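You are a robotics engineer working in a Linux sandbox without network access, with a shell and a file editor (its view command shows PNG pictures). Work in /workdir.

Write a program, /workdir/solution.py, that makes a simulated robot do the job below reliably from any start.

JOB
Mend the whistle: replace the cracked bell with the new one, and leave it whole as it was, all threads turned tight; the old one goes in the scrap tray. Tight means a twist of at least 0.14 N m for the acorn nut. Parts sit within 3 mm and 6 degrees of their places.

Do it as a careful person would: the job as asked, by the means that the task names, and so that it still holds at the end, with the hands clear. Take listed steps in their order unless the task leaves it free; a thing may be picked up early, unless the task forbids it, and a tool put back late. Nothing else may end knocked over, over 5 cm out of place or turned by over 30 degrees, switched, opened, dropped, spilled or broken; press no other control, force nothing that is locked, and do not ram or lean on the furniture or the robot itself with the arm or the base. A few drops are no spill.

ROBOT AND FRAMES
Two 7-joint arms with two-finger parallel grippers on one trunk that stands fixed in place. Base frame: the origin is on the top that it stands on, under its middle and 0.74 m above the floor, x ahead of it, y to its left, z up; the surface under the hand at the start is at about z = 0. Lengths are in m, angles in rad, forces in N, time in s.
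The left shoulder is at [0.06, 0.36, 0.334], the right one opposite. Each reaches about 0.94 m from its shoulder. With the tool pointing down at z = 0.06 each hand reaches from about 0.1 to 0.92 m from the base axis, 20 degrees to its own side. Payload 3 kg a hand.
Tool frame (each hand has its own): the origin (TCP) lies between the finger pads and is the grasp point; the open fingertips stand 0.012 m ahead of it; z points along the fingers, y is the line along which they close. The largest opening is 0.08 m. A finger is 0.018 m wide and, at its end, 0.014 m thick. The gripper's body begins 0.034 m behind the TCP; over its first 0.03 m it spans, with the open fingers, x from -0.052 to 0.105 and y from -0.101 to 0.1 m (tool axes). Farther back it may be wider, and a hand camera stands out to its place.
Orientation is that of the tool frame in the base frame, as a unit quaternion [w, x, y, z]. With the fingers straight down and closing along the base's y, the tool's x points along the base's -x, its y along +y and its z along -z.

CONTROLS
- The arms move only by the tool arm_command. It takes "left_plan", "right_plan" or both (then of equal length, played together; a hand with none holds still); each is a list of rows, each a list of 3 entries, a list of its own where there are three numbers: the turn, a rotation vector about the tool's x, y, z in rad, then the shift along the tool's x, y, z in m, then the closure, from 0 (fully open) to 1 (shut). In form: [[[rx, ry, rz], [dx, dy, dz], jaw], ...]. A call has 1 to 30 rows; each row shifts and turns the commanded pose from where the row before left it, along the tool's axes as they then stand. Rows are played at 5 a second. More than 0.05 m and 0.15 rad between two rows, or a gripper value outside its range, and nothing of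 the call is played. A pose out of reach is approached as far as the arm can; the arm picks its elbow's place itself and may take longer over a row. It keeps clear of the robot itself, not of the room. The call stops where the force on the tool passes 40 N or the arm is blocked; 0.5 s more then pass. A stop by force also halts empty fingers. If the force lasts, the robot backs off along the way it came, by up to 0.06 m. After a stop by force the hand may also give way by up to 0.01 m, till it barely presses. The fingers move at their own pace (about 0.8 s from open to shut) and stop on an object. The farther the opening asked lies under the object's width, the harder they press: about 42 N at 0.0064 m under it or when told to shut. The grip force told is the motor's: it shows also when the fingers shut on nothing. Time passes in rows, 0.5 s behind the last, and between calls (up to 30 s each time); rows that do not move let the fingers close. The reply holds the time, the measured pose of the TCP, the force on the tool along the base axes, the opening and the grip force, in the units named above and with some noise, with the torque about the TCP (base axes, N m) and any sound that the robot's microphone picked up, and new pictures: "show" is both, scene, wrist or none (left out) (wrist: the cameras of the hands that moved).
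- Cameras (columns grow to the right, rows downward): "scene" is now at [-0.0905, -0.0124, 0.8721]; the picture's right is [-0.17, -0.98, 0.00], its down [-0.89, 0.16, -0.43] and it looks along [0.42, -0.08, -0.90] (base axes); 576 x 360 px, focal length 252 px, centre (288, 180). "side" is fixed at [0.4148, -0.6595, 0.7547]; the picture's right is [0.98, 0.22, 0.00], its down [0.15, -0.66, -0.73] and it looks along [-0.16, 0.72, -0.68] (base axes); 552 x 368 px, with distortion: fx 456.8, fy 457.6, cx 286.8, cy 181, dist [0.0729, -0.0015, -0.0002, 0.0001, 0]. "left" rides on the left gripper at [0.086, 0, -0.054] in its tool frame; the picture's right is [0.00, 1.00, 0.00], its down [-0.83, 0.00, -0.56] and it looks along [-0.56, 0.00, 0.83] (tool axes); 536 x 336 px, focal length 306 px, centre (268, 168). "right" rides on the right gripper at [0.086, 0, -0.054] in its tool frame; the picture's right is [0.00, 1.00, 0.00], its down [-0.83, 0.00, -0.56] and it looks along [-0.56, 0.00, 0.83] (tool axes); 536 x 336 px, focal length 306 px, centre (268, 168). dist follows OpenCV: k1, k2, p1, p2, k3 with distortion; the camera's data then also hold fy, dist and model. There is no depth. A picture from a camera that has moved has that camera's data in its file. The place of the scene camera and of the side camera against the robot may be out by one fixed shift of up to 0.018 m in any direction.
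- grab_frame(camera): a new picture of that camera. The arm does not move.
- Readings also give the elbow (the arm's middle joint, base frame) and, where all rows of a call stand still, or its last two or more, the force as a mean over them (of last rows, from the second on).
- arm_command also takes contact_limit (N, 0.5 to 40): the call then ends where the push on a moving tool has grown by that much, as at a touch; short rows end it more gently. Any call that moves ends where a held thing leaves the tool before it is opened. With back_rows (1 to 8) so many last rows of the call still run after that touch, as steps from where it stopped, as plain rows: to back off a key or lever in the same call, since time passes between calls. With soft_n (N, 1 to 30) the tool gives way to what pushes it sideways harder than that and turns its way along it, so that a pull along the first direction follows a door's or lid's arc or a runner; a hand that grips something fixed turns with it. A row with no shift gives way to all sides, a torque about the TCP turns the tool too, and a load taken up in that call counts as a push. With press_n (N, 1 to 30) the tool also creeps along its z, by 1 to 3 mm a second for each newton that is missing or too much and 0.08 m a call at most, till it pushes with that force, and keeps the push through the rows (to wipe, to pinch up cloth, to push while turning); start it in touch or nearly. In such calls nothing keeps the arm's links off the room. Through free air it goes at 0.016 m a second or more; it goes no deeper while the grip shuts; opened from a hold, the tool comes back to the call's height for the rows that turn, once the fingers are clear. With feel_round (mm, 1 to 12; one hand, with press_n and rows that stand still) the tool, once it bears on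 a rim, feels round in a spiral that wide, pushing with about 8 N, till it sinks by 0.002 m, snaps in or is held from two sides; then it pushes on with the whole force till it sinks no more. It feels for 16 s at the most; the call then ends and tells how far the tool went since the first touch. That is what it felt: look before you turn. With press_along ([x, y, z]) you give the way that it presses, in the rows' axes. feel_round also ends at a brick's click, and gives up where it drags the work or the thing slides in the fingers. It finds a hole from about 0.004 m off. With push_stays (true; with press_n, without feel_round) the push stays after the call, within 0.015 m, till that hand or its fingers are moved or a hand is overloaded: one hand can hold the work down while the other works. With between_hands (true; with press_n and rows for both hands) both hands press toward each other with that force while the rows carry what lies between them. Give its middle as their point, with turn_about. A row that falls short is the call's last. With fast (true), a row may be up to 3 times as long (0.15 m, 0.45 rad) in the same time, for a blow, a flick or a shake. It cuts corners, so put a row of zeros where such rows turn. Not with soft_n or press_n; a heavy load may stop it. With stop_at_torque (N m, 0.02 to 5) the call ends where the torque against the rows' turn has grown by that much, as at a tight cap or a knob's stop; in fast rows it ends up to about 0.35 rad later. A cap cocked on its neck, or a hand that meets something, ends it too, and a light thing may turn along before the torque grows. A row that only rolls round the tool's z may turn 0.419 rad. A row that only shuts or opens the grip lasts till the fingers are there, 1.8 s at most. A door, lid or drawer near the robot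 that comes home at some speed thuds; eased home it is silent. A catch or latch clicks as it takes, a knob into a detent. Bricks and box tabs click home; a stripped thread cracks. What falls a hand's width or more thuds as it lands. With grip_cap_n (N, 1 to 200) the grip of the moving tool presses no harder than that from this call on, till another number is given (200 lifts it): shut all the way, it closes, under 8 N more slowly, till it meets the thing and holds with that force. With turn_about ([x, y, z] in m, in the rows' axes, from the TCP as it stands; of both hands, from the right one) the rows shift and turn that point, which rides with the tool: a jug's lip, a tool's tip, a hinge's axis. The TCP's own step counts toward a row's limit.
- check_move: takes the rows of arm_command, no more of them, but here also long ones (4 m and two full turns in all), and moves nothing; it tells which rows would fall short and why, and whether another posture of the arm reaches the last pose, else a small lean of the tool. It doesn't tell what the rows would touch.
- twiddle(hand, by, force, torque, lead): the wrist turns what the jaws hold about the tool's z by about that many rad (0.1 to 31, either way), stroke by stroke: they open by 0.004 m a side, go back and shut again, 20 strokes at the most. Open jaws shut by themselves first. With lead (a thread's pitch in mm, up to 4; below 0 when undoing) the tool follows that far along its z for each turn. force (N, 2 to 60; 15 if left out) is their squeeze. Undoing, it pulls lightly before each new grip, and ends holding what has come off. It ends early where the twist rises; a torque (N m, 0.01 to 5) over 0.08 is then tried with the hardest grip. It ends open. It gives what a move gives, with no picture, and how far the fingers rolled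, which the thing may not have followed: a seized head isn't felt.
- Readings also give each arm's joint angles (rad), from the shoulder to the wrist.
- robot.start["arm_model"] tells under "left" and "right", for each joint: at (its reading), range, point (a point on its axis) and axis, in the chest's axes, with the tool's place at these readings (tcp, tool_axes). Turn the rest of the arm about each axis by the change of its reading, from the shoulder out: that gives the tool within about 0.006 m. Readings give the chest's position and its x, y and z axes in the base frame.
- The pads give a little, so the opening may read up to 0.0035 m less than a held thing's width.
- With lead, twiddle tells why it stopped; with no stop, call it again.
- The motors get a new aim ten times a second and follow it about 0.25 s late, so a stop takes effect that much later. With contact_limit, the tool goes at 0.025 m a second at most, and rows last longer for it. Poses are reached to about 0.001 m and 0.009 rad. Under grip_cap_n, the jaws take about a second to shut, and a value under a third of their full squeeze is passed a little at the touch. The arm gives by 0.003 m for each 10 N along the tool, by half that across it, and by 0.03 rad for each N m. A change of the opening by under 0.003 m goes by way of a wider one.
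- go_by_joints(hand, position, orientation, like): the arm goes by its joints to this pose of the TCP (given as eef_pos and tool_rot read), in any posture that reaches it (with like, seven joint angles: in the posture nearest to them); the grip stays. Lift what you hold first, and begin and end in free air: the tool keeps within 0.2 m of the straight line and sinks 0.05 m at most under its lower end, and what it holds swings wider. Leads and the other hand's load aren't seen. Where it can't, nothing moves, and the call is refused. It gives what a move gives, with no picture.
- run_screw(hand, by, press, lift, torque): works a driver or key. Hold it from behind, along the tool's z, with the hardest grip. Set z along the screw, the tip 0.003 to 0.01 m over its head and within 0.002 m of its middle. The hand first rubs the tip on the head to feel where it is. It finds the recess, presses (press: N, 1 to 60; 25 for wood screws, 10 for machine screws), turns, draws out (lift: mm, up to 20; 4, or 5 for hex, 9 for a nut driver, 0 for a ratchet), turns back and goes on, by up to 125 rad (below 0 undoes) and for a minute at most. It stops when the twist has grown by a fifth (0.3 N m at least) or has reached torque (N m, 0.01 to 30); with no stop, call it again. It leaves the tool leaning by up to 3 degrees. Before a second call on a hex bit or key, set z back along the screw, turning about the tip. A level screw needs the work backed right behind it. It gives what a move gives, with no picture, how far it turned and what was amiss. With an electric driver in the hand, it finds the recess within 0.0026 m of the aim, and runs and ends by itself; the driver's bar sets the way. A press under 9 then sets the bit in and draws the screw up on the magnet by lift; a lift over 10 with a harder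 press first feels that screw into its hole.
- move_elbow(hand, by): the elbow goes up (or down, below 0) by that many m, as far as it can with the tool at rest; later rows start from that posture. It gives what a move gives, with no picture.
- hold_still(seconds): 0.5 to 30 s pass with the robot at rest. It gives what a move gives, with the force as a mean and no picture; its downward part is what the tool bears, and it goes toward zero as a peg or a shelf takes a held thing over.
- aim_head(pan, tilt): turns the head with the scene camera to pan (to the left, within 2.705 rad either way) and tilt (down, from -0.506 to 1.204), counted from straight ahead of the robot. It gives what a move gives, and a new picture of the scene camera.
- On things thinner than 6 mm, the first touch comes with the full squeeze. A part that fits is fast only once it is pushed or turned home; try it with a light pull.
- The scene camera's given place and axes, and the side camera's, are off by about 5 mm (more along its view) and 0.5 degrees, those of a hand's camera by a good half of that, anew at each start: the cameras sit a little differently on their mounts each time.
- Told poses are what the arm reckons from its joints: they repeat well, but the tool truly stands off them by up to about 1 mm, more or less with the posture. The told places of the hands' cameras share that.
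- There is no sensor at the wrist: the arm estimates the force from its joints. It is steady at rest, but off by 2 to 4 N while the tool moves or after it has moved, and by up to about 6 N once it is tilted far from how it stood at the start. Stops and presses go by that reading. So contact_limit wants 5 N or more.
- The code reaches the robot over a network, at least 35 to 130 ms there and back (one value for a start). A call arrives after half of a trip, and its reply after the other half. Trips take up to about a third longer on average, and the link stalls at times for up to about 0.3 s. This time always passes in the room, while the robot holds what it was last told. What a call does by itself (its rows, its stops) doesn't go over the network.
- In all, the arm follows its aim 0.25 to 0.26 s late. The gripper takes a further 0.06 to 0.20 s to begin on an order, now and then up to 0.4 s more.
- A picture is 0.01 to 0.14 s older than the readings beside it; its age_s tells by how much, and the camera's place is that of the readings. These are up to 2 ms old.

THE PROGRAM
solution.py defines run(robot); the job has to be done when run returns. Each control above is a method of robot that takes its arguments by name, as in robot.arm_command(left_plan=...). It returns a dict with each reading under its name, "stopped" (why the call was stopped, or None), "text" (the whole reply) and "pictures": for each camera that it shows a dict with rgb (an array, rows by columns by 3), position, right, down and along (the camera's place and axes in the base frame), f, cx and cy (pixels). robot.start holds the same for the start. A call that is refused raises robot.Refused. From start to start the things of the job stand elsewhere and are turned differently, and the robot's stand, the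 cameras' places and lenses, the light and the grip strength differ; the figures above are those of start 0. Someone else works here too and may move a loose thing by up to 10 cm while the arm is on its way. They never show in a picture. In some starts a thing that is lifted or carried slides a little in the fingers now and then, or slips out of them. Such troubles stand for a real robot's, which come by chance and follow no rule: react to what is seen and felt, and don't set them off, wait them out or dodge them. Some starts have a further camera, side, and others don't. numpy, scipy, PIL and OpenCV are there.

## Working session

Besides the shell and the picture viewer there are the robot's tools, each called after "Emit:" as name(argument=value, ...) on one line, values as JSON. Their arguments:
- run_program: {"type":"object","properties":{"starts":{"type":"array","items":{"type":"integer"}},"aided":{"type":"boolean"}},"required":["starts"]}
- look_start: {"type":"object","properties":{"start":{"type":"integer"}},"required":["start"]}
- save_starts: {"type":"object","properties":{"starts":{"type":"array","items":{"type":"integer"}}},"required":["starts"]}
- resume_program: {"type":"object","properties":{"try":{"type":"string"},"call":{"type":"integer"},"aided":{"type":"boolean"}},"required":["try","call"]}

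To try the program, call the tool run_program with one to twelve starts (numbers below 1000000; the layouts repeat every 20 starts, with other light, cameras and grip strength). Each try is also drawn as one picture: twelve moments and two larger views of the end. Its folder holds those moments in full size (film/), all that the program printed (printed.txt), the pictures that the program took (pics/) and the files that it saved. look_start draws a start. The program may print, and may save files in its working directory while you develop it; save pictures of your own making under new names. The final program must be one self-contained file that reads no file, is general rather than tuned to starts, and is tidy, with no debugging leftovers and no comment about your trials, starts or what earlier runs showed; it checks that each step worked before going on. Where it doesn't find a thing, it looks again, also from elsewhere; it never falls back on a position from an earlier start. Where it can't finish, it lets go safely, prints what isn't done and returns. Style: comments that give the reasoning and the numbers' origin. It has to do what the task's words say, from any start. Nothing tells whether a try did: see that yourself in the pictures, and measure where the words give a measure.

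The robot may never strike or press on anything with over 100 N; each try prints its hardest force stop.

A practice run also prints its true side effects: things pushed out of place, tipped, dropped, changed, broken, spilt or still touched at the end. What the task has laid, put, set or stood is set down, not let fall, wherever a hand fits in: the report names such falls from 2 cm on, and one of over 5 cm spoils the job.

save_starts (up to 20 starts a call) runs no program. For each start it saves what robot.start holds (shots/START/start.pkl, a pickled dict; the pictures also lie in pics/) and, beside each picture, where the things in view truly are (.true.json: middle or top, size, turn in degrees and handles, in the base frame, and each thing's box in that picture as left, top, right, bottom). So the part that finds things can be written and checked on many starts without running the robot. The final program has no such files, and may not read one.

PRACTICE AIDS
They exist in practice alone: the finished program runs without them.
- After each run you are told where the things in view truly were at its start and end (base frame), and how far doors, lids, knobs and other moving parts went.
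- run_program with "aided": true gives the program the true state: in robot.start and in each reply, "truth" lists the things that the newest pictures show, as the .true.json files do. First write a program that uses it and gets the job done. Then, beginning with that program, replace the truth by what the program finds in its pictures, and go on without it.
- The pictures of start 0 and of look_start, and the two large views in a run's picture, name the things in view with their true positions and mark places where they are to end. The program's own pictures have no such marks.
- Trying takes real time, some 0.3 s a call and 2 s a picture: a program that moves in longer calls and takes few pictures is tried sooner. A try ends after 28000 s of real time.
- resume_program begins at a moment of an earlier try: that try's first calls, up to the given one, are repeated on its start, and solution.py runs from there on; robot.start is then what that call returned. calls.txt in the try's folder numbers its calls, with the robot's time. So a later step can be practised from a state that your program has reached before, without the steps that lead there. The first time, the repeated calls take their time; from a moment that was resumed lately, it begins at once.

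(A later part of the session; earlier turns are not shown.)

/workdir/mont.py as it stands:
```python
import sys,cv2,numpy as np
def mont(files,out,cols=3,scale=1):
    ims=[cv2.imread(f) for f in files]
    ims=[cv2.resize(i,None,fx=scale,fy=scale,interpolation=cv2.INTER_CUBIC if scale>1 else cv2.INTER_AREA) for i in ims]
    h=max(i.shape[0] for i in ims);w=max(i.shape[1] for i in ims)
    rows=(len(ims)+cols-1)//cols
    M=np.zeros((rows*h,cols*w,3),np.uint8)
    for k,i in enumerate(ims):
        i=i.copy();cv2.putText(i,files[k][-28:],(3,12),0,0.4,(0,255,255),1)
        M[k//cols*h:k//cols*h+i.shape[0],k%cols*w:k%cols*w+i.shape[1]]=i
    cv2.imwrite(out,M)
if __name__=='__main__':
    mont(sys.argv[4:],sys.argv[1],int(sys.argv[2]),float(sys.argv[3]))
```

View /tmp/b.png

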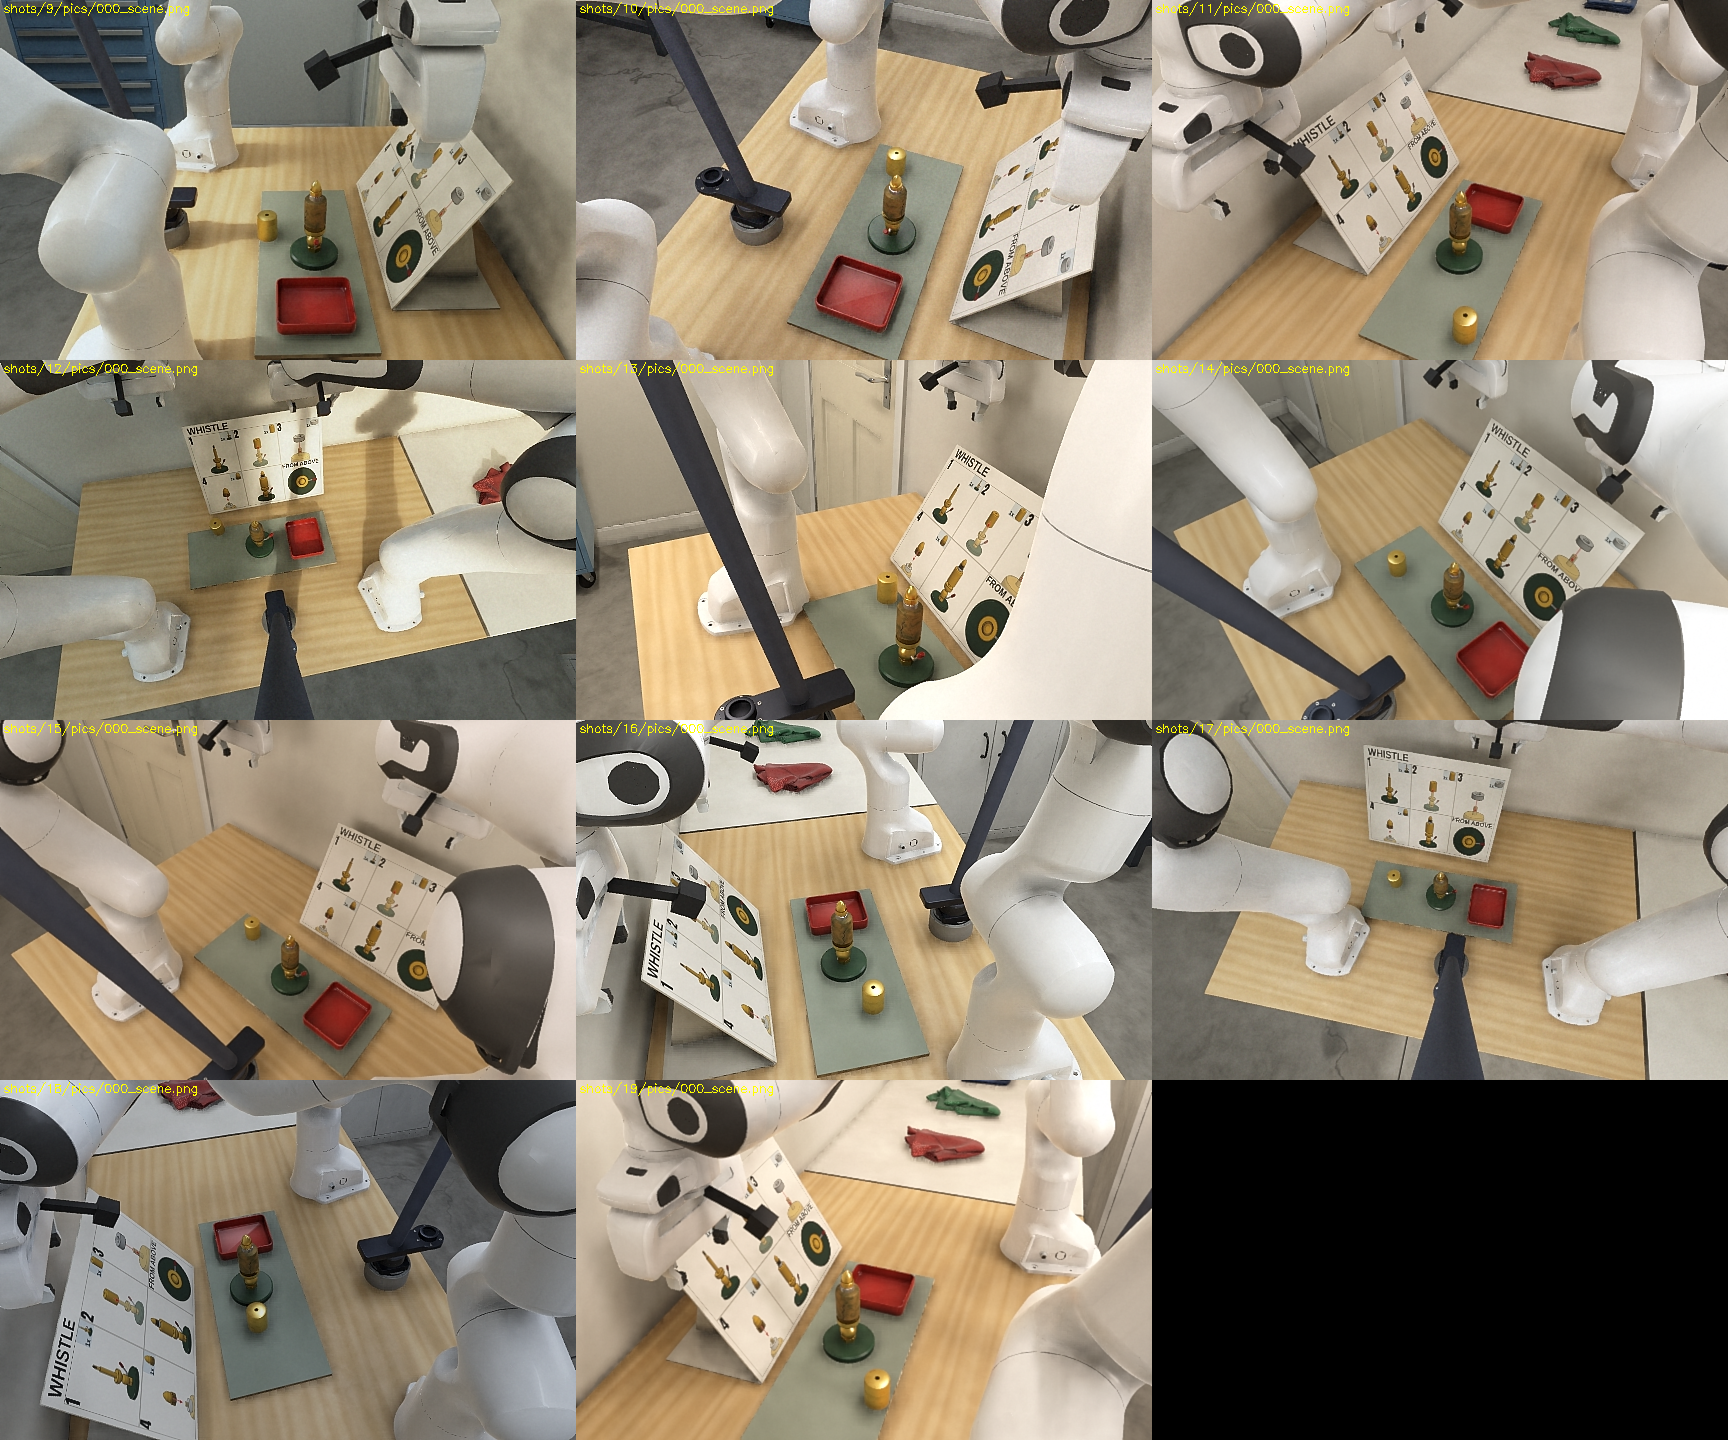

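```bash
cd /workdir; cat > lib0.py <<'E'
import numpy as np
from scipy.spatial.transform import Rotation as Rot
DOWN=np.array([[-1,0,0],[0,1,0],[0,0,-1.]])
def q2R(q): return Rot.from_quat([q[1],q[2],q[3],q[0]]).as_matrix()
def Rz(a): return Rot.from_rotvec([0,0,a]).as_matrix()
def Ry(a): return Rot.from_rotvec([0,a,0]).as_matrix()
class Arm:
    def __init__(s,robot,hand):
        s.r=robot;s.h=hand;s.last=robot.start;s.jaw=0.
    @property
    def p(s): return np.array(s.last[s.h+'_eef_pos'])
    @property
    def R(s): return q2R(s.last[s.h+'_tool_rot'])
    def cmd(s,rows,**k):
        s.last=s.r.arm_command(**{s.h+'_plan':rows},**k); return s.last
    def go(s,p,R=None,step=0.04,**k):
        R0=s.R;p0=s.p
        R=R0 if R is None else R
        rv=Rot.from_matrix(R0.T@R).as_rotvec();d=np.array(p)-p0
        n=int(max(1,np.ceil(np.linalg.norm(d)/step),np.ceil(np.linalg.norm(rv)/0.14)))
        rows=[]
        for i in range(n):
            Ri=R0@Rot.from_rotvec(rv*i/n).as_matrix()
            rows.append([(rv/n).tolist(),(Ri.T@d/n).tolist(),s.jaw])
        for i in range(0,n,30):
            r=s.cmd(rows[i:i+30],**k)
        print('go',np.round(p,4),'->',s.p,r['stopped'])
        return r
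    def grip(s,j,**k):
        s.jaw=j;return s.cmd([[[0,0,0],[0,0,0],j]],**k)
E
cat lib0.py > solution.py; cat >> solution.py <<'E'
def run(robot):
    a=Arm(robot,'left')
    W=np.array([0.36,0.02,0])
    a.go([0.40,0.25,0.38],DOWN)
    a.go([0.36,-0.06,0.34],Ry(-0.4)@DOWN,show='wrist')
    print(a.last['text'])
    a.go([0.36,0.02,0.30],DOWN,show='wrist')
    a.go([0.36,0.02,0.22],DOWN,show='wrist')
    a.go([0.36,0.02,0.195],DOWN,show='wrist')
    a.go([0.36,0.02,0.165],DOWN,show='wrist')
    a.go([0.36,0.02,0.25],DOWN)
    a.go([0.36,0.12,0.25],Rz(-1.57)@DOWN)
    a.go([0.36,0.08,0.15],Rz(-1.57)@DOWN,show='wrist')
    a.go([0.36,0.08,0.25],Rz(-1.57)@DOWN)
    a.go([0.321,0.167,0.25],DOWN,show='wrist')
    a.go([0.321,0.167,0.10],DOWN,show='wrist')
    print(robot.check_move(left_plan=[[[0,0,0],[0,0,-0.1],0]]))
    print([x for x in dir(robot)])
E
```

```text
(no output)
```

Emit:
run_program(starts=[0], aided=true)

```text
start 0: the program ran to its end; ended at 19 s after 13 calls; force stops 0; side effects: none; picture: runs/002_start0/film.png
truly, at the start (base frame, m): new bell middle [0.321, 0.167, 0.036], turned 61.0 degrees; lock collar middle [0.36, 0.02, 0.147], turned -90.0 degrees; acorn nut middle [0.36, 0.02, 0.167], turned -90.0 degrees; cracked bell middle [0.36, 0.02, 0.116], turned -90.0 degrees; scrap tray top [0.35, -0.13, 0.013], turned 90.0 degrees; leaflet middle [0.584, -0.082, 0.133], turned -88.0 degrees; whistle body middle [0.36, 0.019, 0.085], turned -90.0 degrees; whistle board middle [0.35, 0.02, 0.005], turned -90.0 degrees
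truly, at the end (base frame, m): new bell middle [0.321, 0.167, 0.036], turned 61.0 degrees; lock collar middle [0.36, 0.02, 0.147], turned -90.0 degrees; acorn nut middle [0.36, 0.02, 0.167], turned -90.0 degrees; cracked bell middle [0.36, 0.02, 0.116], turned -90.0 degrees; scrap tray top [0.35, -0.13, 0.013], turned 90.0 degrees; whistle body middle [0.36, 0.019, 0.085], turned -90.0 degrees; whistle board middle [0.35, 0.02, 0.005], turned -90.0 degrees; scrap tray middle [0.35, -0.13, 0.023], turned -90.0 degrees; leaflet middle [0.584, -0.082, 0.133], turned -88.0 degrees
9]
left joints allow a turn about the tool's z of: [4.887, -1.571]
chest position: [-0.0, -0.0, 0.3338]
chest axes: [[1.0, 0.0, 0.0], [0.0, 1.0, 0.0], [0.0, 0.0, 1.0]]
head pan, tilt: [-0.176, 1.126]
go [0.36 0.02 0.3 ] -> [0.36   0.0196 0.3   ] None
go [0.36 0.02 0.22] -> [0.3595 0.0203 0.2193] None
go [0.36  0.02  0.195] -> [0.3603 0.0205 0.1956] None
go [0.36  0.02  0.165] -> [0.3602 0.0201 0.1649] None
go [0.36 0.02 0.25] -> [0.3598 0.0203 0.2497] None
go [0.36 0.12 0.25] -> [0.36   0.1199 0.2505] None
go [0.36 0.08 0.15] -> [0.3599 0.0806 0.1503] None
go [0.36 0.08 0.25] -> [0.3595 0.0793 0.2499] None
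go [0.321 0.167 0.25 ] -> [0.3209 0.1682 0.2488] None
go [0.321 0.167 0.1  ] -> [0.3215 0.1662 0.1005] None
{'stopped': None, 'text': 'every row is in reach', 'every row is in reach': '', 'truth': [{'name': 'new bell', 'centre': [0.321, 0.167, 0.036], 'size': [0.042, 0.042, 0.054], 'yaw': 61.0, 'tilt': 0, 'foot_top_z': [0.009, 0.063]}, {'name': 'lock collar', 'centre': [0.36, 0.02, 0.147], 'size': [0.024, 0.024, 0.009], 'yaw': -90.0, 'tilt': 0, 'foot_top_z': [0.143, 0.152]}, {'name': 'acorn nut', 'centre': [0.36, 0.02, 0.167], 'size': [0.022, 0.022, 0.03], 'yaw': -90.0, 'tilt': 0, 'foot_top_z': [0.152, 0.182]}, {'name': 'cracked bell', 'centre': [0.36, 0.02, 0.116], 'size': [0.042, 0.042, 0.054], 'yaw': -90.0, 'tilt': 0, 'foot_top_z': [0.089, 0.143]}, {'name': 'scrap tray', 'top': [0.35, -0.13, 0.013], 'size': [0.094, 0.114], 'yaw': 90.0}, {'name': 'whistle body', 'centre': [0.36, 0.019, 0.085], 'size': [0.098, 0.096, 0.151], 'yaw': -90.0, 'tilt': 0, 'foot_top_z': [0.009, 0.16]}, {'name': 'whistle board', 'centre': [0.35, 0.02, 0.005], 'size': [0.48, 0.2, 0.009], 'yaw': -90.0, 'tilt': 0, 'foot_top_z': [0.0, 0.009]}, {'name': 'scrap tray', 'centre': [0.35, -0.13, 0.023], 'size': [0.11, 0.13, 0.028], 'yaw': -90.0, 'tilt': 0, 'foot_top_z': [0.009, 0.037]}, {'name': 'leaflet', 'centre': [0.584, -0.082, 0.133], 'size': [0.42, 0.193, 0.265], 'yaw': -88.0, 'tilt': 0, 'foot_top_z': [0.0, 0.265]}], 'pictures': {}}
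['Refused', '__class__', '__delattr__', '__dict__', '__dir__', '__doc__', '__eq__', '__firstlineno__', '__format__', '__ge__', '__getattr__', '__getattribute__', '__getstate__', '__gt__', '__hash__', '__init__', '__init_subclass__', '__le__', '__lt__', '__module__', '__ne__', '__new__', '__reduce__', '__reduce_ex__', '__repr__', '__setattr__', '__sizeof__', '__static_attributes__', '__str__', '__subclasshook__', '__weakref__', '_answer', '_n', 'start']
```

```bash
cd /workdir; cat runs/002_start0/printed.txt | cut -c1-200 | head -32; ls runs/002_start0 runs/002_start0/pics; cat runs/002_start0/calls.txt | cut -c1-150; python3 mont.py /tmp/a.png 2 1.8 runs/002_start0/pics/00[2-5]_left.png;  python3 mont.py /tmp/b.png 2 1.8 runs/002_start0/pics/00[6-9]_left.png runs/002_start0/pics/01*_left.png
```

```text
go [0.4  0.25 0.38] -> [0.3998 0.2505 0.3808] None
go [ 0.36 -0.06  0.34] -> [ 0.3593 -0.0602  0.3386] None
t: 3.4
left_eef_pos: [0.3593, -0.0602, 0.3386]
left_tool_rot: [0.195, 0.001, 0.981, 0.002]
left_force: [0.1, 0.5, -0.4]
left_moment: [0.02, 0.04, 0.05]
left_grip_width: 0.0801
left_finger_force: 0.1
left_joint angles: [0.11, -0.304, 0.885, 2.344, -0.138, 0.784, 1.082]
left_elbow: [0.009, 0.301, 0.6509]
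right_eef_pos: [0.5873, -0.2762, 0.407]
right_tool_rot: [0.0, 0.0, 1.0, 0.0]
right_force: [-0.1, 0.2, -0.5]
right_moment: [-0.09, 0.07, -0.17]
right_grip_width: 0.0801
right_finger_force: 0.1
right_joint angles: [0.077, -0.086, 0.079, 1.976, 0.007, 1.251, 0.152]
right_elbow: [0.1142, -0.3491, 0.6559]
left joints allow a turn about the tool's z of: [4.887, -1.571]
chest position: [-0.0, -0.0, 0.3338]
chest axes: [[1.0, 0.0, 0.0], [0.0, 1.0, 0.0], [0.0, 0.0, 1.0]]
head pan, tilt: [-0.176, 1.126]
go [0.36 0.02 0.3 ] -> [0.36   0.0196 0.3   ] None
go [0.36 0.02 0.22] -> [0.3595 0.0203 0.2193] None
go [0.36  0.02  0.195] -> [0.3603 0.0205 0.1956] None
go [0.36  0.02  0.165] -> [0.3602 0.0201 0.1649] None
go [0.36 0.02 0.25] -> [0.3598 0.0203 0.2497] None
go [0.36 0.12 0.25] -> [0.36   0.1199 0.2505] None
go [0.36 0.08 0.15] -> [0.3599 0.0806 0.1503] None
go [0.36 0.08 0.25] -> [0.3595 0.0793 0.2499] None
go [0.321 0.167 0.25 ] -> [0.3209 0.1682 0.2488] None
runs/002_start0:
calls.txt
film
film.png
pics
printed.txt
solution.py

runs/002_start0/pics:
000_left.json
000_left.png
000_right.json
000_right.png
000_scene.json
000_scene.png
000_side.json
000_side.png
002_left.json
002_left.png
003_left.json
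003_left.png
004_left.json
004_left.png
006_left.json
006_left.png
007_left.json
007_left.png
011_left.json
011_left.png
013_left.json
013_left.png
015_left.json
015_left.png
1 1.2 s arm_command
2 3.4 s arm_command
3 4.6 s arm_command
4 5.8 s arm_command
5 6.6 s arm_command
6 7.4 s arm_command
7 8.6 s arm_command
8 11.6 s arm_command
9 12.8 s arm_command
10 14.0 s arm_command
11 17.0 s arm_command
12 18.4 s arm_command
13 18.5 s check_move
```

View /tmp/a.png

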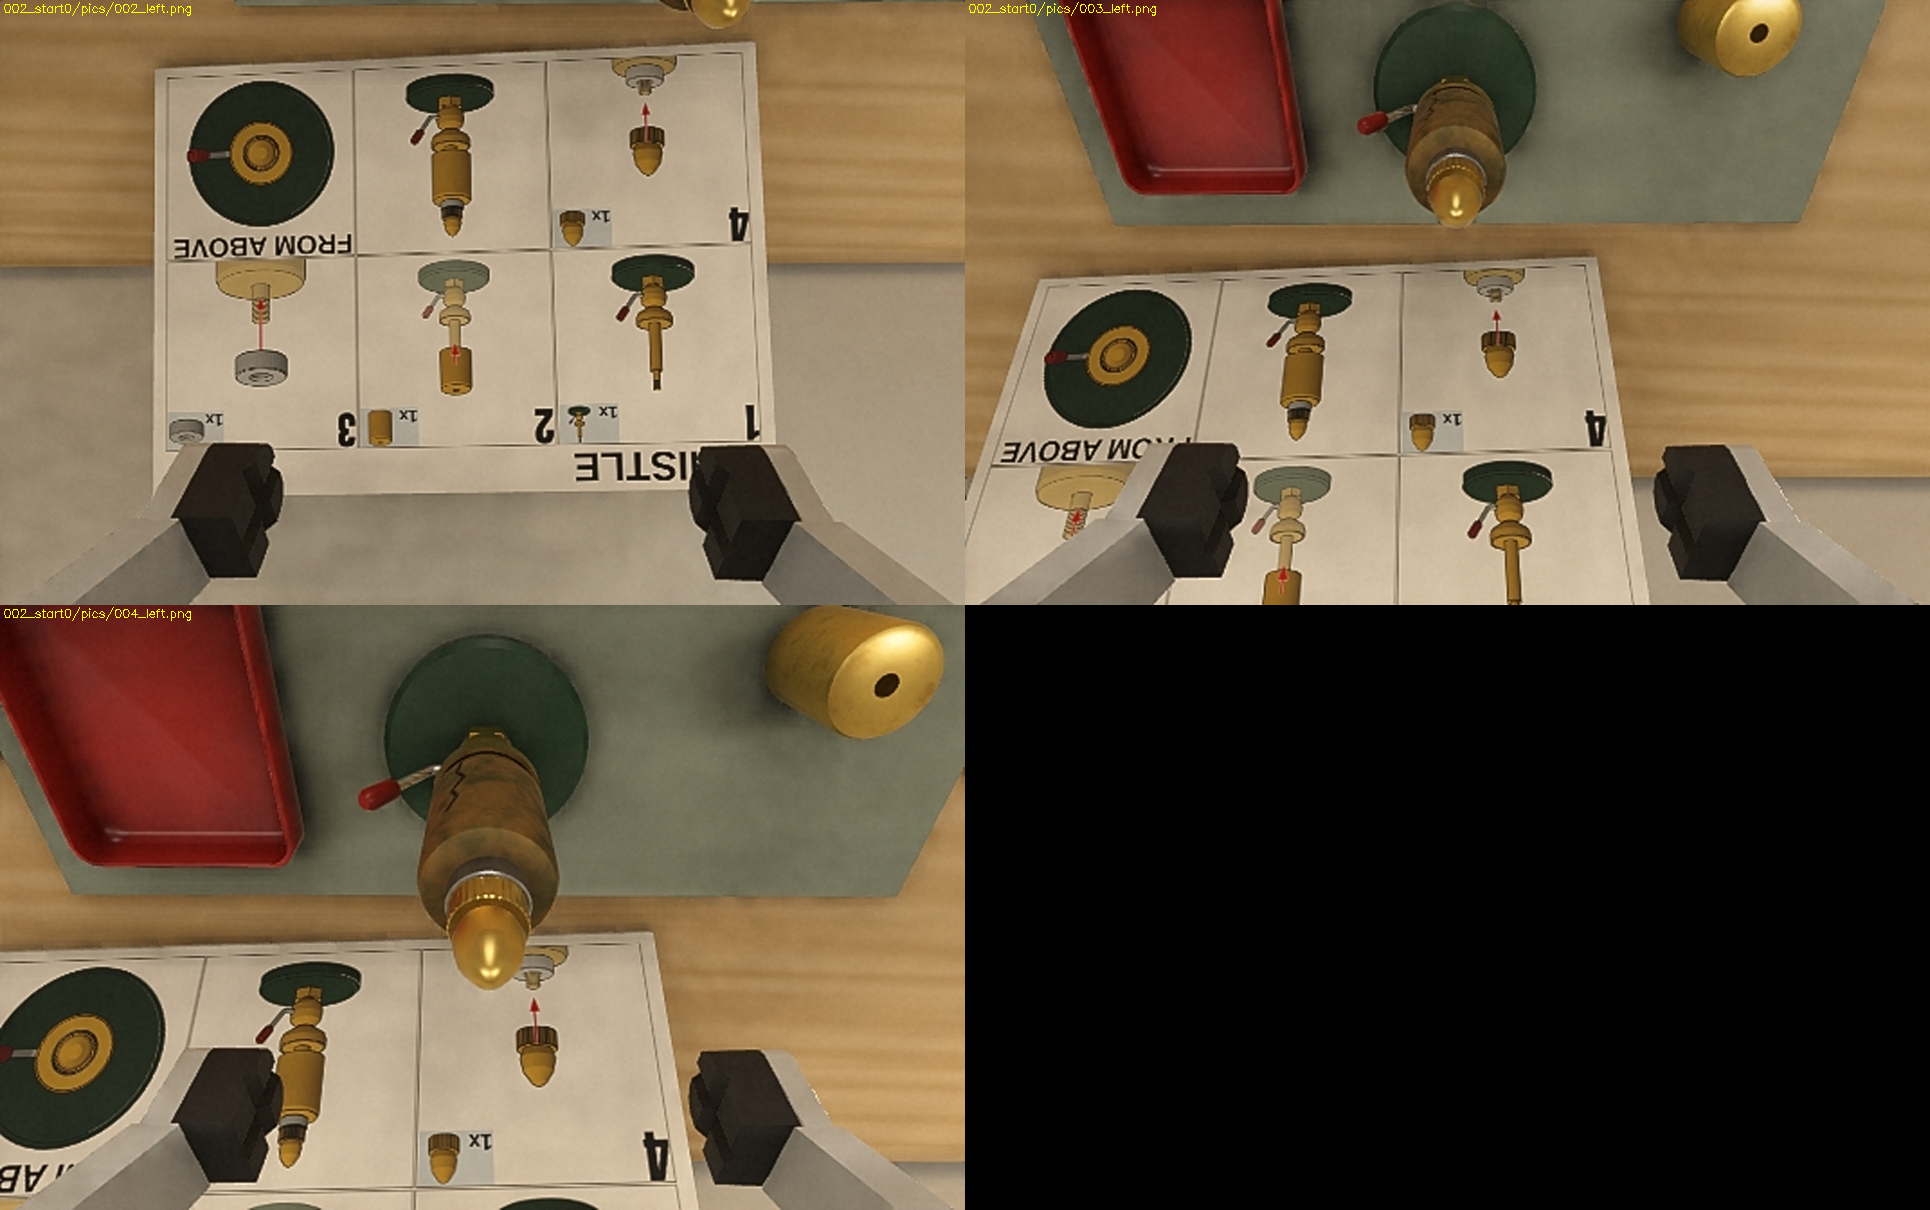

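View /tmp/b.png

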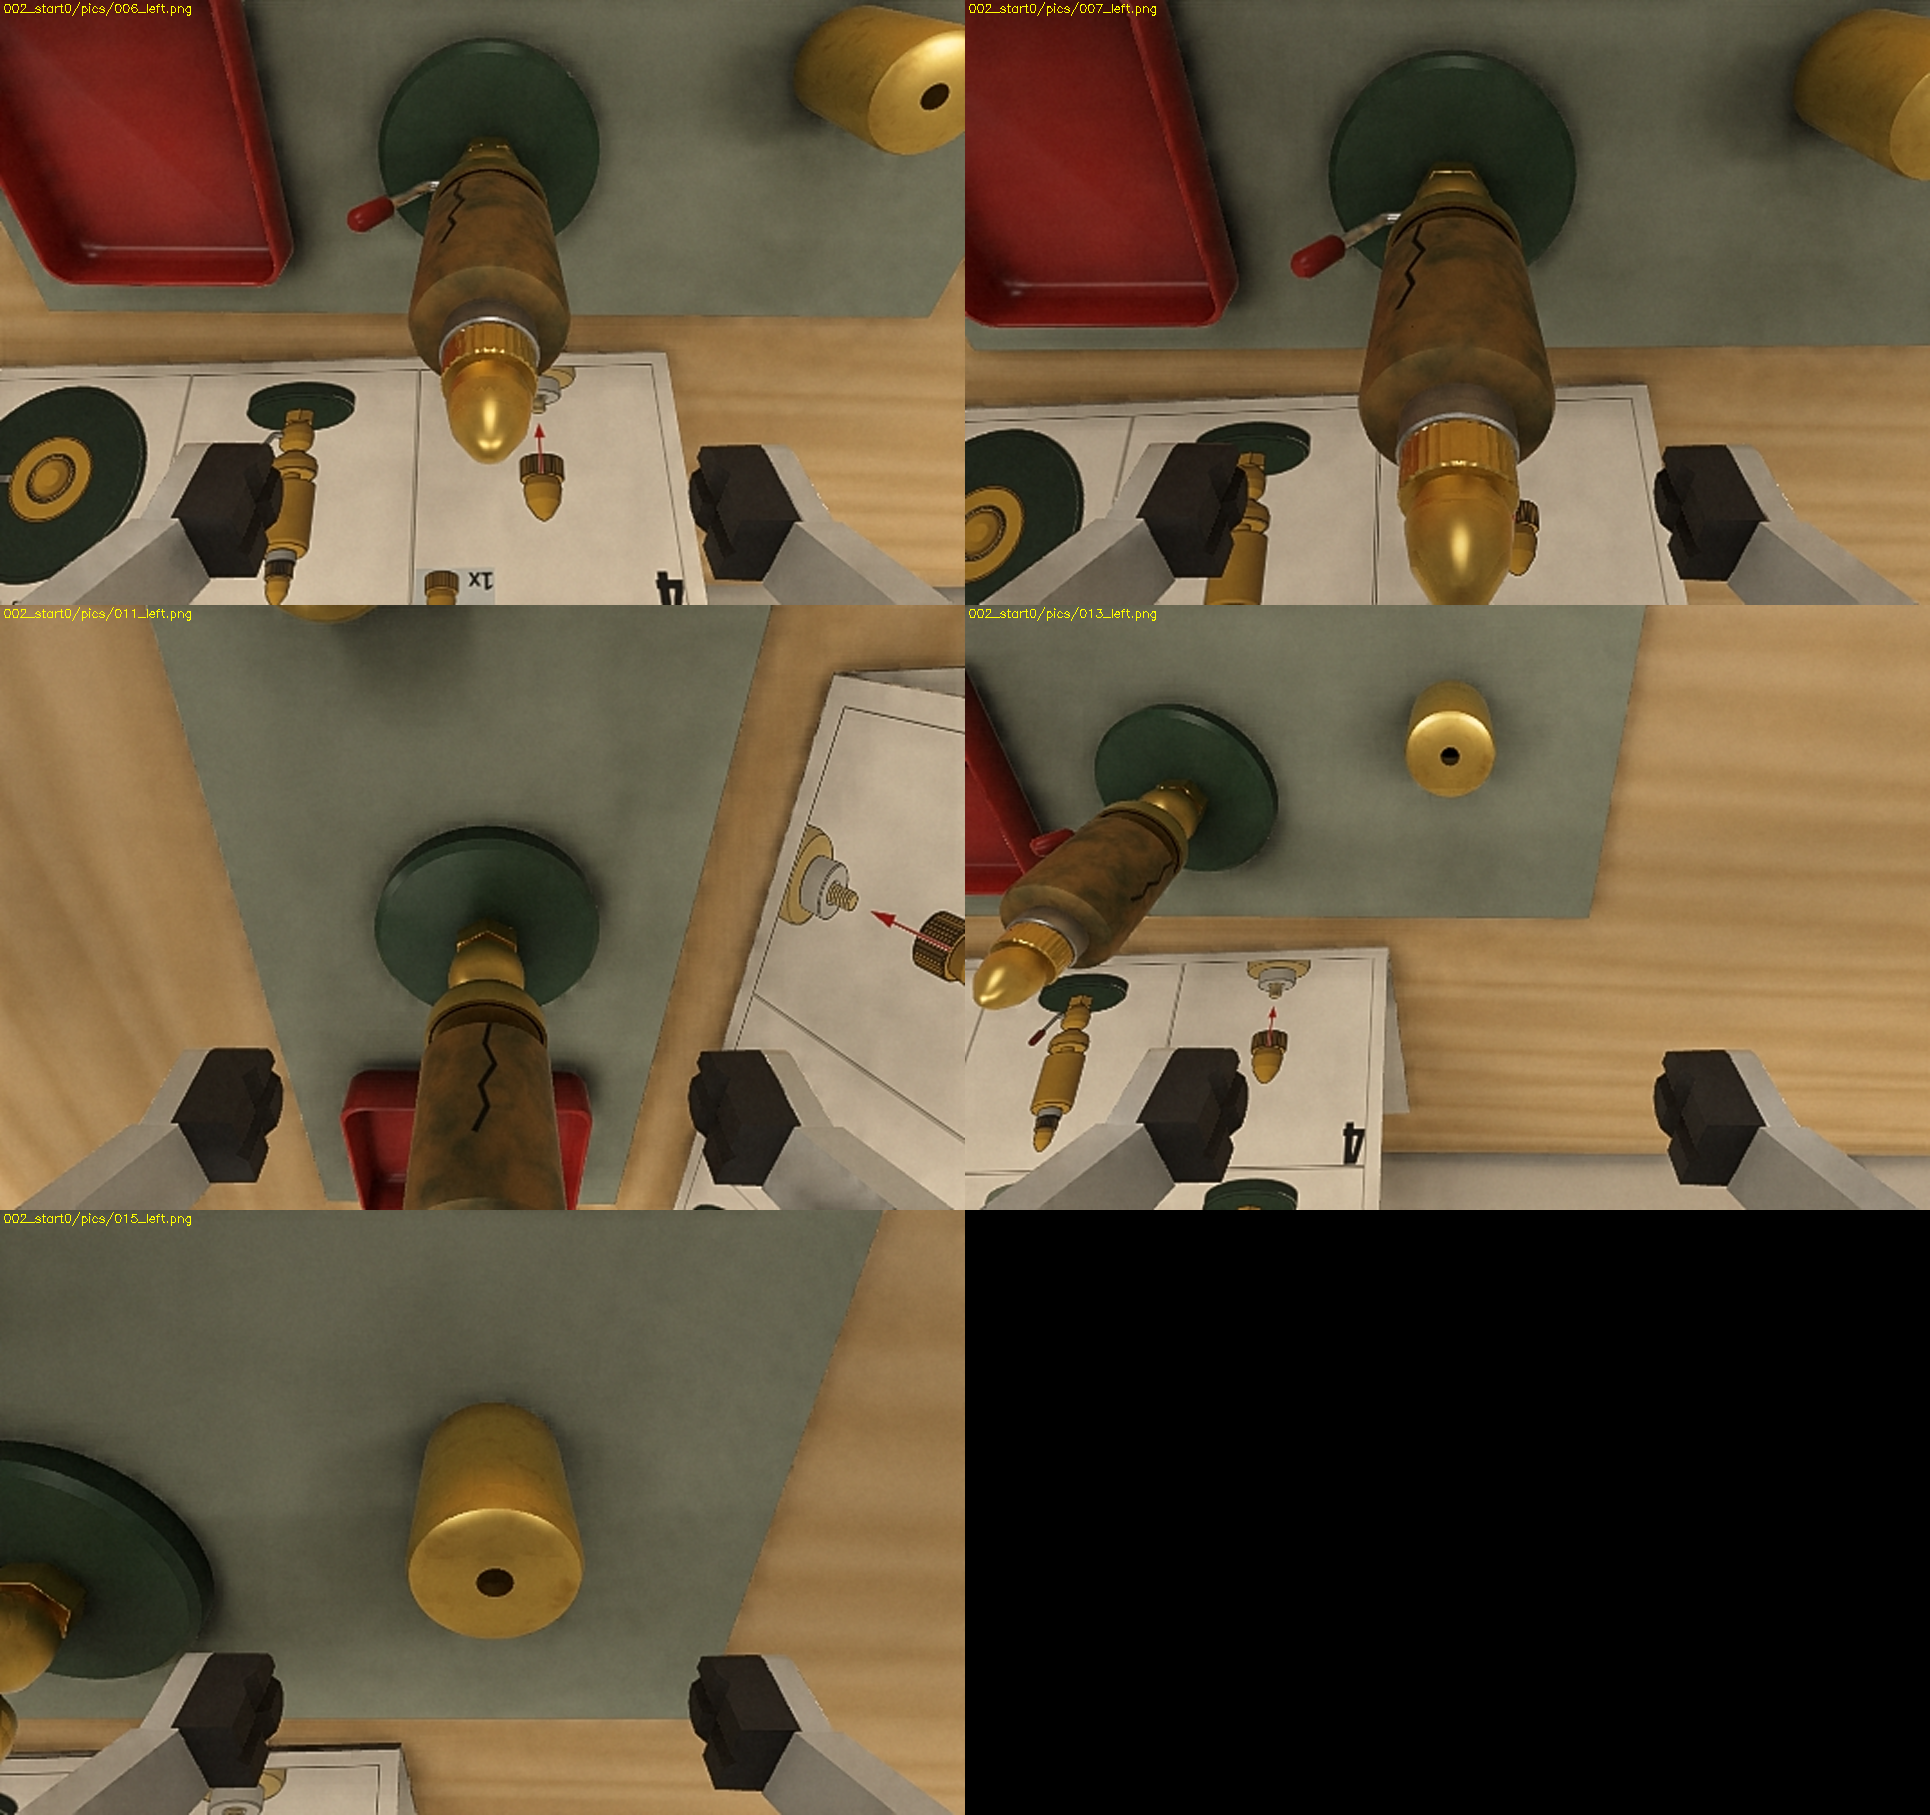

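```bash
cd /workdir; cat >> lib0.py <<'E'
def brief(r,h='left'):
    t=r['text'].split('\n')
    skip=('chest','head','left_elbow','right_elbow','left_joint','right_joint','right_' if h=='left' else 'left_')
    print('  ',' | '.join(x for x in t if not x.startswith(skip)))
    if 'truth' in r: print('     ',[(x['name'],x['centre'],x['yaw'],x['tilt']) for x in r['truth'] if x['name'] in('acorn nut','lock collar','cracked bell','new bell')])
E
cat lib0.py > solution.py; cat >> solution.py <<'E'
def run(robot):
    a=Arm(robot,'left')
    a.go([0.40,0.15,0.33],DOWN)
    a.go([0.36,0.02,0.25],DOWN)
    a.grip(0.5)
    a.go([0.36,0.02,0.165],DOWN)
    a.go([0.36,0.02,0.165],DOWN)
    brief(a.grip(1,show='wrist'))
    for i in range(6):
        a.last=robot.twiddle(hand='left',by=-6.28,force=30,torque=0.5,lead=-1.25)
        brief(a.last)
        brief(robot.grab_frame(camera='left'))
        if a.last['left_finger_force']>5: break
    a.jaw=1
    brief(a.go(a.p+[0,0,0.03],show='wrist',contact_limit=10))
E
```

```text
(no output)
```

Emit:
run_program(starts=[0], aided=true)

```text
start 0: the program ran to its end; ended at 203 s after 19 calls; force stops 0; side effects: wh acorn is still touched; picture: runs/003_start0/film.png
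truly, at the start (base frame, m): new bell middle [0.321, 0.167, 0.036], turned 61.0 degrees; lock collar middle [0.36, 0.02, 0.147], turned -90.0 degrees; acorn nut middle [0.36, 0.02, 0.167], turned -90.0 degrees; cracked bell middle [0.36, 0.02, 0.116], turned -90.0 degrees; scrap tray top [0.35, -0.13, 0.013], turned 90.0 degrees; leaflet middle [0.584, -0.082, 0.133], turned -88.0 degrees; whistle body middle [0.36, 0.019, 0.085], turned -90.0 degrees; whistle board middle [0.35, 0.02, 0.005], turned -90.0 degrees
truly, at the end (base frame, m): new bell middle [0.321, 0.167, 0.036], turned 61.0 degrees; lock collar middle [0.36, 0.02, 0.148], turned -90.0 degrees; acorn nut middle [0.36, 0.021, 0.203], turned -103.0 degrees; cracked bell middle [0.36, 0.02, 0.116], turned -90.0 degrees; scrap tray top [0.35, -0.13, 0.013], turned 90.0 degrees; whistle body middle [0.36, 0.019, 0.085], turned -90.0 degrees; whistle board middle [0.35, 0.02, 0.005], turned -90.0 degrees; scrap tray middle [0.35, -0.13, 0.023], turned -90.0 degrees; leaflet middle [0.584, -0.082, 0.133], turned -88.0 degrees
.3] | left_mean force: [-0.94, 0.85, 0.16] | left_moment: [-0.11, -0.11, -0.07] | left_grip_width: 0.0343 | left_finger_force: 0.0 | fingers rolled: -6.283 | strokes: 3
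      [('new bell', [0.321, 0.167, 0.036], 61.0, 0), ('lock collar', [0.36, 0.02, 0.148], -90.0, 0), ('acorn nut', [0.36, 0.02, 0.172], -95.0, 0), ('cracked bell', [0.36, 0.02, 0.116], -90.0, 0)]
   taken
      [('new bell', [0.321, 0.167, 0.036], 61.0, 0), ('lock collar', [0.36, 0.02, 0.148], -90.0, 0), ('acorn nut', [0.36, 0.02, 0.172], -95.0, 0), ('cracked bell', [0.36, 0.02, 0.116], -90.0, 0)]
   t: 167.9 | left_eef_pos: [0.3597, 0.0212, 0.1695] | left_tool_rot: [0.003, 0.004, 1.0, 0.012] | left_force: [-0.1, 1.6, -1.6] | left_mean force: [-0.41, 1.62, -1.68] | left_moment: [0.01, -0.07, 0.0] | left_grip_width: 0.0342 | left_finger_force: 0.1 | fingers rolled: -6.283 | strokes: 3
      [('new bell', [0.321, 0.167, 0.036], 61.0, 0), ('lock collar', [0.36, 0.02, 0.148], -90.0, 0), ('acorn nut', [0.36, 0.02, 0.173], -100.0, 0), ('cracked bell', [0.36, 0.02, 0.116], -90.0, 0)]
   taken
      [('new bell', [0.321, 0.167, 0.036], 61.0, 0), ('lock collar', [0.36, 0.02, 0.148], -90.0, 0), ('acorn nut', [0.36, 0.02, 0.173], -100.0, 0), ('cracked bell', [0.36, 0.02, 0.116], -90.0, 0)]
   t: 201.4 | left_eef_pos: [0.36, 0.0212, 0.1707] | left_tool_rot: [0.001, 0.003, 1.0, 0.014] | left_force: [-1.6, 0.9, -1.8] | left_mean force: [-1.56, 1.02, -1.73] | left_moment: [-0.03, -0.22, -0.09] | left_grip_width: 0.0342 | left_finger_force: 0.0 | fingers rolled: -6.283 | strokes: 3
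      [('new bell', [0.321, 0.167, 0.036], 61.0, 0), ('lock collar', [0.36, 0.02, 0.148], -90.0, 0), ('acorn nut', [0.36, 0.02, 0.174], -103.0, 0), ('cracked bell', [0.36, 0.02, 0.116], -90.0, 0)]
   taken
      [('new bell', [0.321, 0.167, 0.036], 61.0, 0), ('lock collar', [0.36, 0.02, 0.148], -90.0, 0), ('acorn nut', [0.36, 0.02, 0.174], -103.0, 0), ('cracked bell', [0.36, 0.02, 0.116], -90.0, 0)]
go [0.36   0.0212 0.2007] -> [0.3598 0.0216 0.2012] None
   t: 203.3 | left_eef_pos: [0.3598, 0.0216, 0.2012] | left_tool_rot: [0.001, 0.003, 1.0, 0.014] | left_force: [-0.6, -0.5, -2.3] | left_moment: [0.09, -0.18, -0.15] | left_grip_width: 0.0209 | left_finger_force: 42.0 | left joints allow a turn about the tool's z of: [4.363, -1.222]
      [('new bell', [0.321, 0.167, 0.036], 61.0, 0), ('lock collar', [0.36, 0.02, 0.148], -90.0, 0), ('acorn nut', [0.36, 0.021, 0.203], -103.0, 0), ('cracked bell', [0.36, 0.02, 0.116], -90.0, 0)]
```

```bash
cd /workdir; cat runs/003_start0/printed.txt | sed 's/left_//g' | grep -v taken | cut -c1-420 | head -16; ls runs/003_start0/pics | tr '\n' ' '; python3 mont.py /tmp/a.png 2 1.2 $(ls runs/003_start0/pics/*_left.png | sed -n '2p;3p;8p;9p')
```

```text
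go [0.4  0.15 0.33] -> [0.3998 0.1494 0.33  ] None
go [0.36 0.02 0.25] -> [0.3592 0.02   0.2501] None
go [0.36  0.02  0.165] -> [0.3606 0.0201 0.1644] None
go [0.36  0.02  0.165] -> [0.3596 0.0202 0.166 ] None
   t: 7.3 | eef_pos: [0.3597, 0.0211, 0.1656] | tool_rot: [0.003, -0.003, 1.0, 0.001] | force: [-0.1, 1.8, -0.8] | mean force: [-0.11, 0.53, -0.81] | moment: [0.14, -0.12, -0.08] | grip_width: 0.0211 | finger_force: 41.9 | left joints allow a turn about the tool's z of: [4.363, -1.047]
      [('new bell', [0.321, 0.167, 0.036], 61.0, 0), ('lock collar', [0.36, 0.02, 0.147], -90.0, 0), ('acorn nut', [0.36, 0.02, 0.167], -90.0, 0), ('cracked bell', [0.36, 0.02, 0.116], -90.0, 0)]
   t: 39.0 | eef_pos: [0.3601, 0.0212, 0.1666] | tool_rot: [0.004, -0.003, 1.0, 0.005] | force: [-1.2, 0.6, 0.1] | mean force: [-1.12, 0.47, 0.07] | moment: [-0.02, -0.08, -0.08] | grip_width: 0.0343 | finger_force: 0.0 | fingers rolled: -6.283 | strokes: 3
      [('new bell', [0.321, 0.167, 0.036], 61.0, 0), ('lock collar', [0.36, 0.02, 0.148], -90.0, 0), ('acorn nut', [0.36, 0.02, 0.168], -90.0, 0), ('cracked bell', [0.36, 0.02, 0.116], -90.0, 0)]
      [('new bell', [0.321, 0.167, 0.036], 61.0, 0), ('lock collar', [0.36, 0.02, 0.148], -90.0, 0), ('acorn nut', [0.36, 0.02, 0.168], -90.0, 0), ('cracked bell', [0.36, 0.02, 0.116], -90.0, 0)]
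   t: 71.3 | eef_pos: [0.36, 0.0212, 0.1672] | tool_rot: [0.007, -0.002, 1.0, 0.006] | force: [-0.4, 0.0, 0.1] | mean force: [-0.46, 0.12, 0.22] | moment: [0.06, -0.16, -0.09] | grip_width: 0.0343 | finger_force: 0.0 | fingers rolled: -6.283 | strokes: 3
      [('new bell', [0.321, 0.167, 0.036], 61.0, 0), ('lock collar', [0.36, 0.02, 0.148], -90.0, 0), ('acorn nut', [0.36, 0.02, 0.169], -91.0, 0), ('cracked bell', [0.36, 0.02, 0.116], -90.0, 0)]
      [('new bell', [0.321, 0.167, 0.036], 61.0, 0), ('lock collar', [0.36, 0.02, 0.148], -90.0, 0), ('acorn nut', [0.36, 0.02, 0.169], -91.0, 0), ('cracked bell', [0.36, 0.02, 0.116], -90.0, 0)]
   t: 103.5 | eef_pos: [0.36, 0.0212, 0.168] | tool_rot: [0.004, 0.001, 1.0, 0.009] | force: [0.1, -1.7, -0.1] | mean force: [0.32, -1.72, -0.1] | moment: [0.23, 0.04, -0.02] | grip_width: 0.0343 | finger_force: 0.1 | fingers rolled: -6.283 | strokes: 3
      [('new bell', [0.321, 0.167, 0.036], 61.0, 0), ('lock collar', [0.36, 0.02, 0.148], -90.0, 0), ('acorn nut', [0.36, 0.02, 0.171], -92.0, 0), ('cracked bell', [0.36, 0.02, 0.116], -90.0, 0)]
      [('new bell', [0.321, 0.167, 0.036], 61.0, 0), ('lock collar', [0.36, 0.02, 0.148], -90.0, 0), ('acorn nut', [0.36, 0.02, 0.171], -92.0, 0), ('cracked bell', [0.36, 0.02, 0.116], -90.0, 0)]
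   t: 135.6 | eef_pos: [0.3605, 0.021, 0.1688] | tool_rot: [0.004, 0.002, 1.0, 0.011] | force: [-0.9, 0.9, 0.3] | mean force: [-0.94, 0.85, 0.16] | moment: [-0.11, -0.11, -0.07] | grip_width: 0.0343 | finger_force: 0.0 | fingers rolled: -6.283 | strokes: 3
000_left.json 000_left.png 000_right.json 000_right.png 000_scene.json 000_scene.png 000_side.json 000_side.png 007_left.json 007_left.png 010_left.json 010_left.png 013_left.json 013_left.png 016_left.json 016_left.png 019_left.json 019_left.png 022_left.json 022_left.png 025_left.json 025_left.png 026_left.json 026_left.png 
```

View /tmp/a.png

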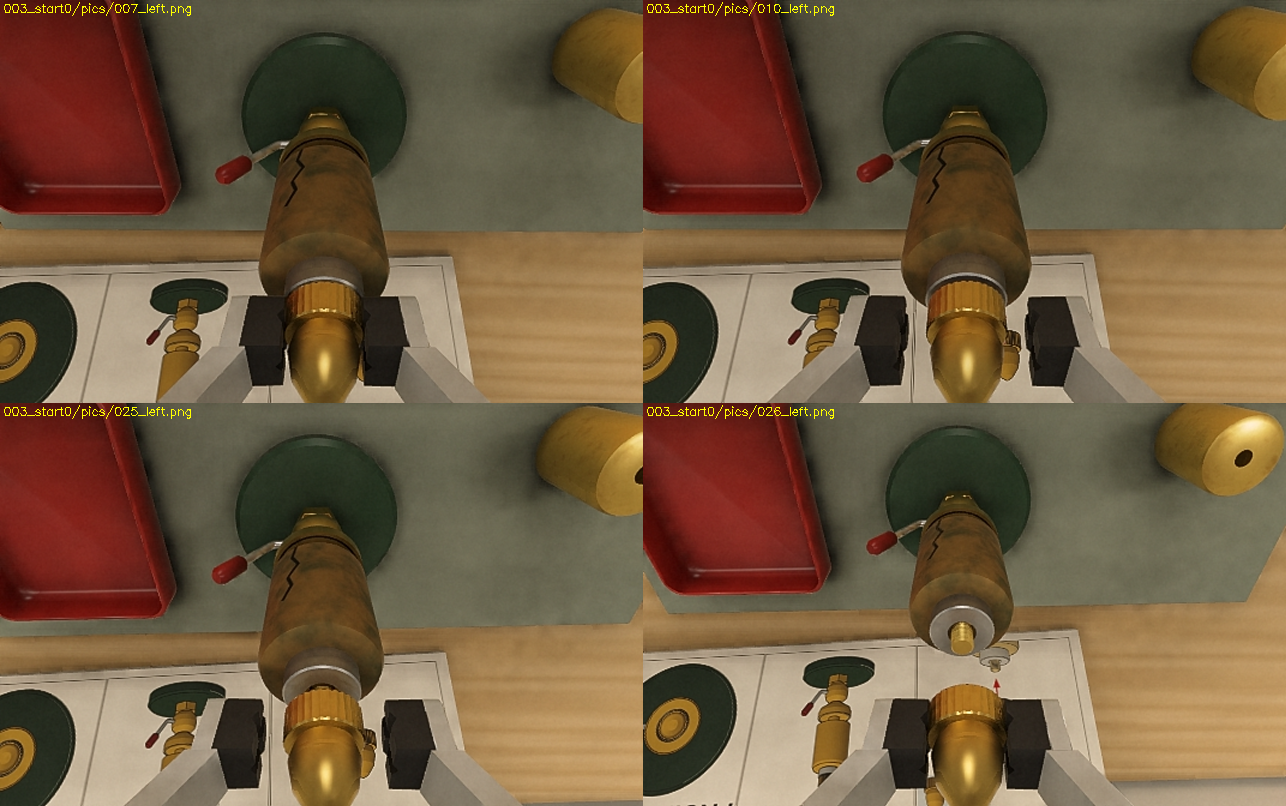

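```bash
cd /workdir; cat lib0.py > solution.py; cat >> solution.py <<'E'
def run(robot):
    a=Arm(robot,'left');a.jaw=1
    def setdown(x,y,z):
        a.go([x,y,a.p[2]],DOWN)
        a.go([x,y,z+0.01],DOWN)
        brief(a.go([x,y,z-0.005],DOWN,contact_limit=6))
        a.grip(0.3)
        brief(a.go([x,y,z+0.05],DOWN,show='wrist'))
        a.go([x,y,0.22],DOWN)
    a.go([0.36,0.02,0.22],DOWN)
    setdown(0.40,0.14,0.021)
    a.go([0.36,0.02,0.20],DOWN,show='wrist')
    a.go([0.36,0.02,0.156],DOWN)
    brief(a.grip(1,show='wrist'))
    brief(a.go([0.36,0.02,0.19],DOWN,contact_limit=8,show='wrist'))
    a.go([0.36,0.02,0.22],DOWN)
    setdown(0.40,0.22,0.022)
    a.grip(0)
    a.go([0.36,0.02,0.20],DOWN,show='wrist')
    a.go([0.36,0.02,0.131],DOWN)
    brief(a.grip(1,show='wrist'))
    brief(a.go([0.36,0.02,0.215],DOWN,contact_limit=8,show='wrist'))
    a.go([0.36,0.02,0.25],DOWN,show='wrist')
    a.go([0.35,-0.13,0.25],DOWN)
    a.go([0.35,-0.13,0.065],DOWN)
    brief(a.go([0.35,-0.13,0.045],DOWN,contact_limit=6))
    a.grip(0)
    brief(a.go([0.35,-0.13,0.22],DOWN,show='wrist'))
    a.go([0.36,0.02,0.22],DOWN,show='wrist')
    a.go([0.36,0.02,0.17],DOWN,show='wrist')
    a.go([0.36,0.02,0.25],DOWN)
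E
```

```text
(no output)
```

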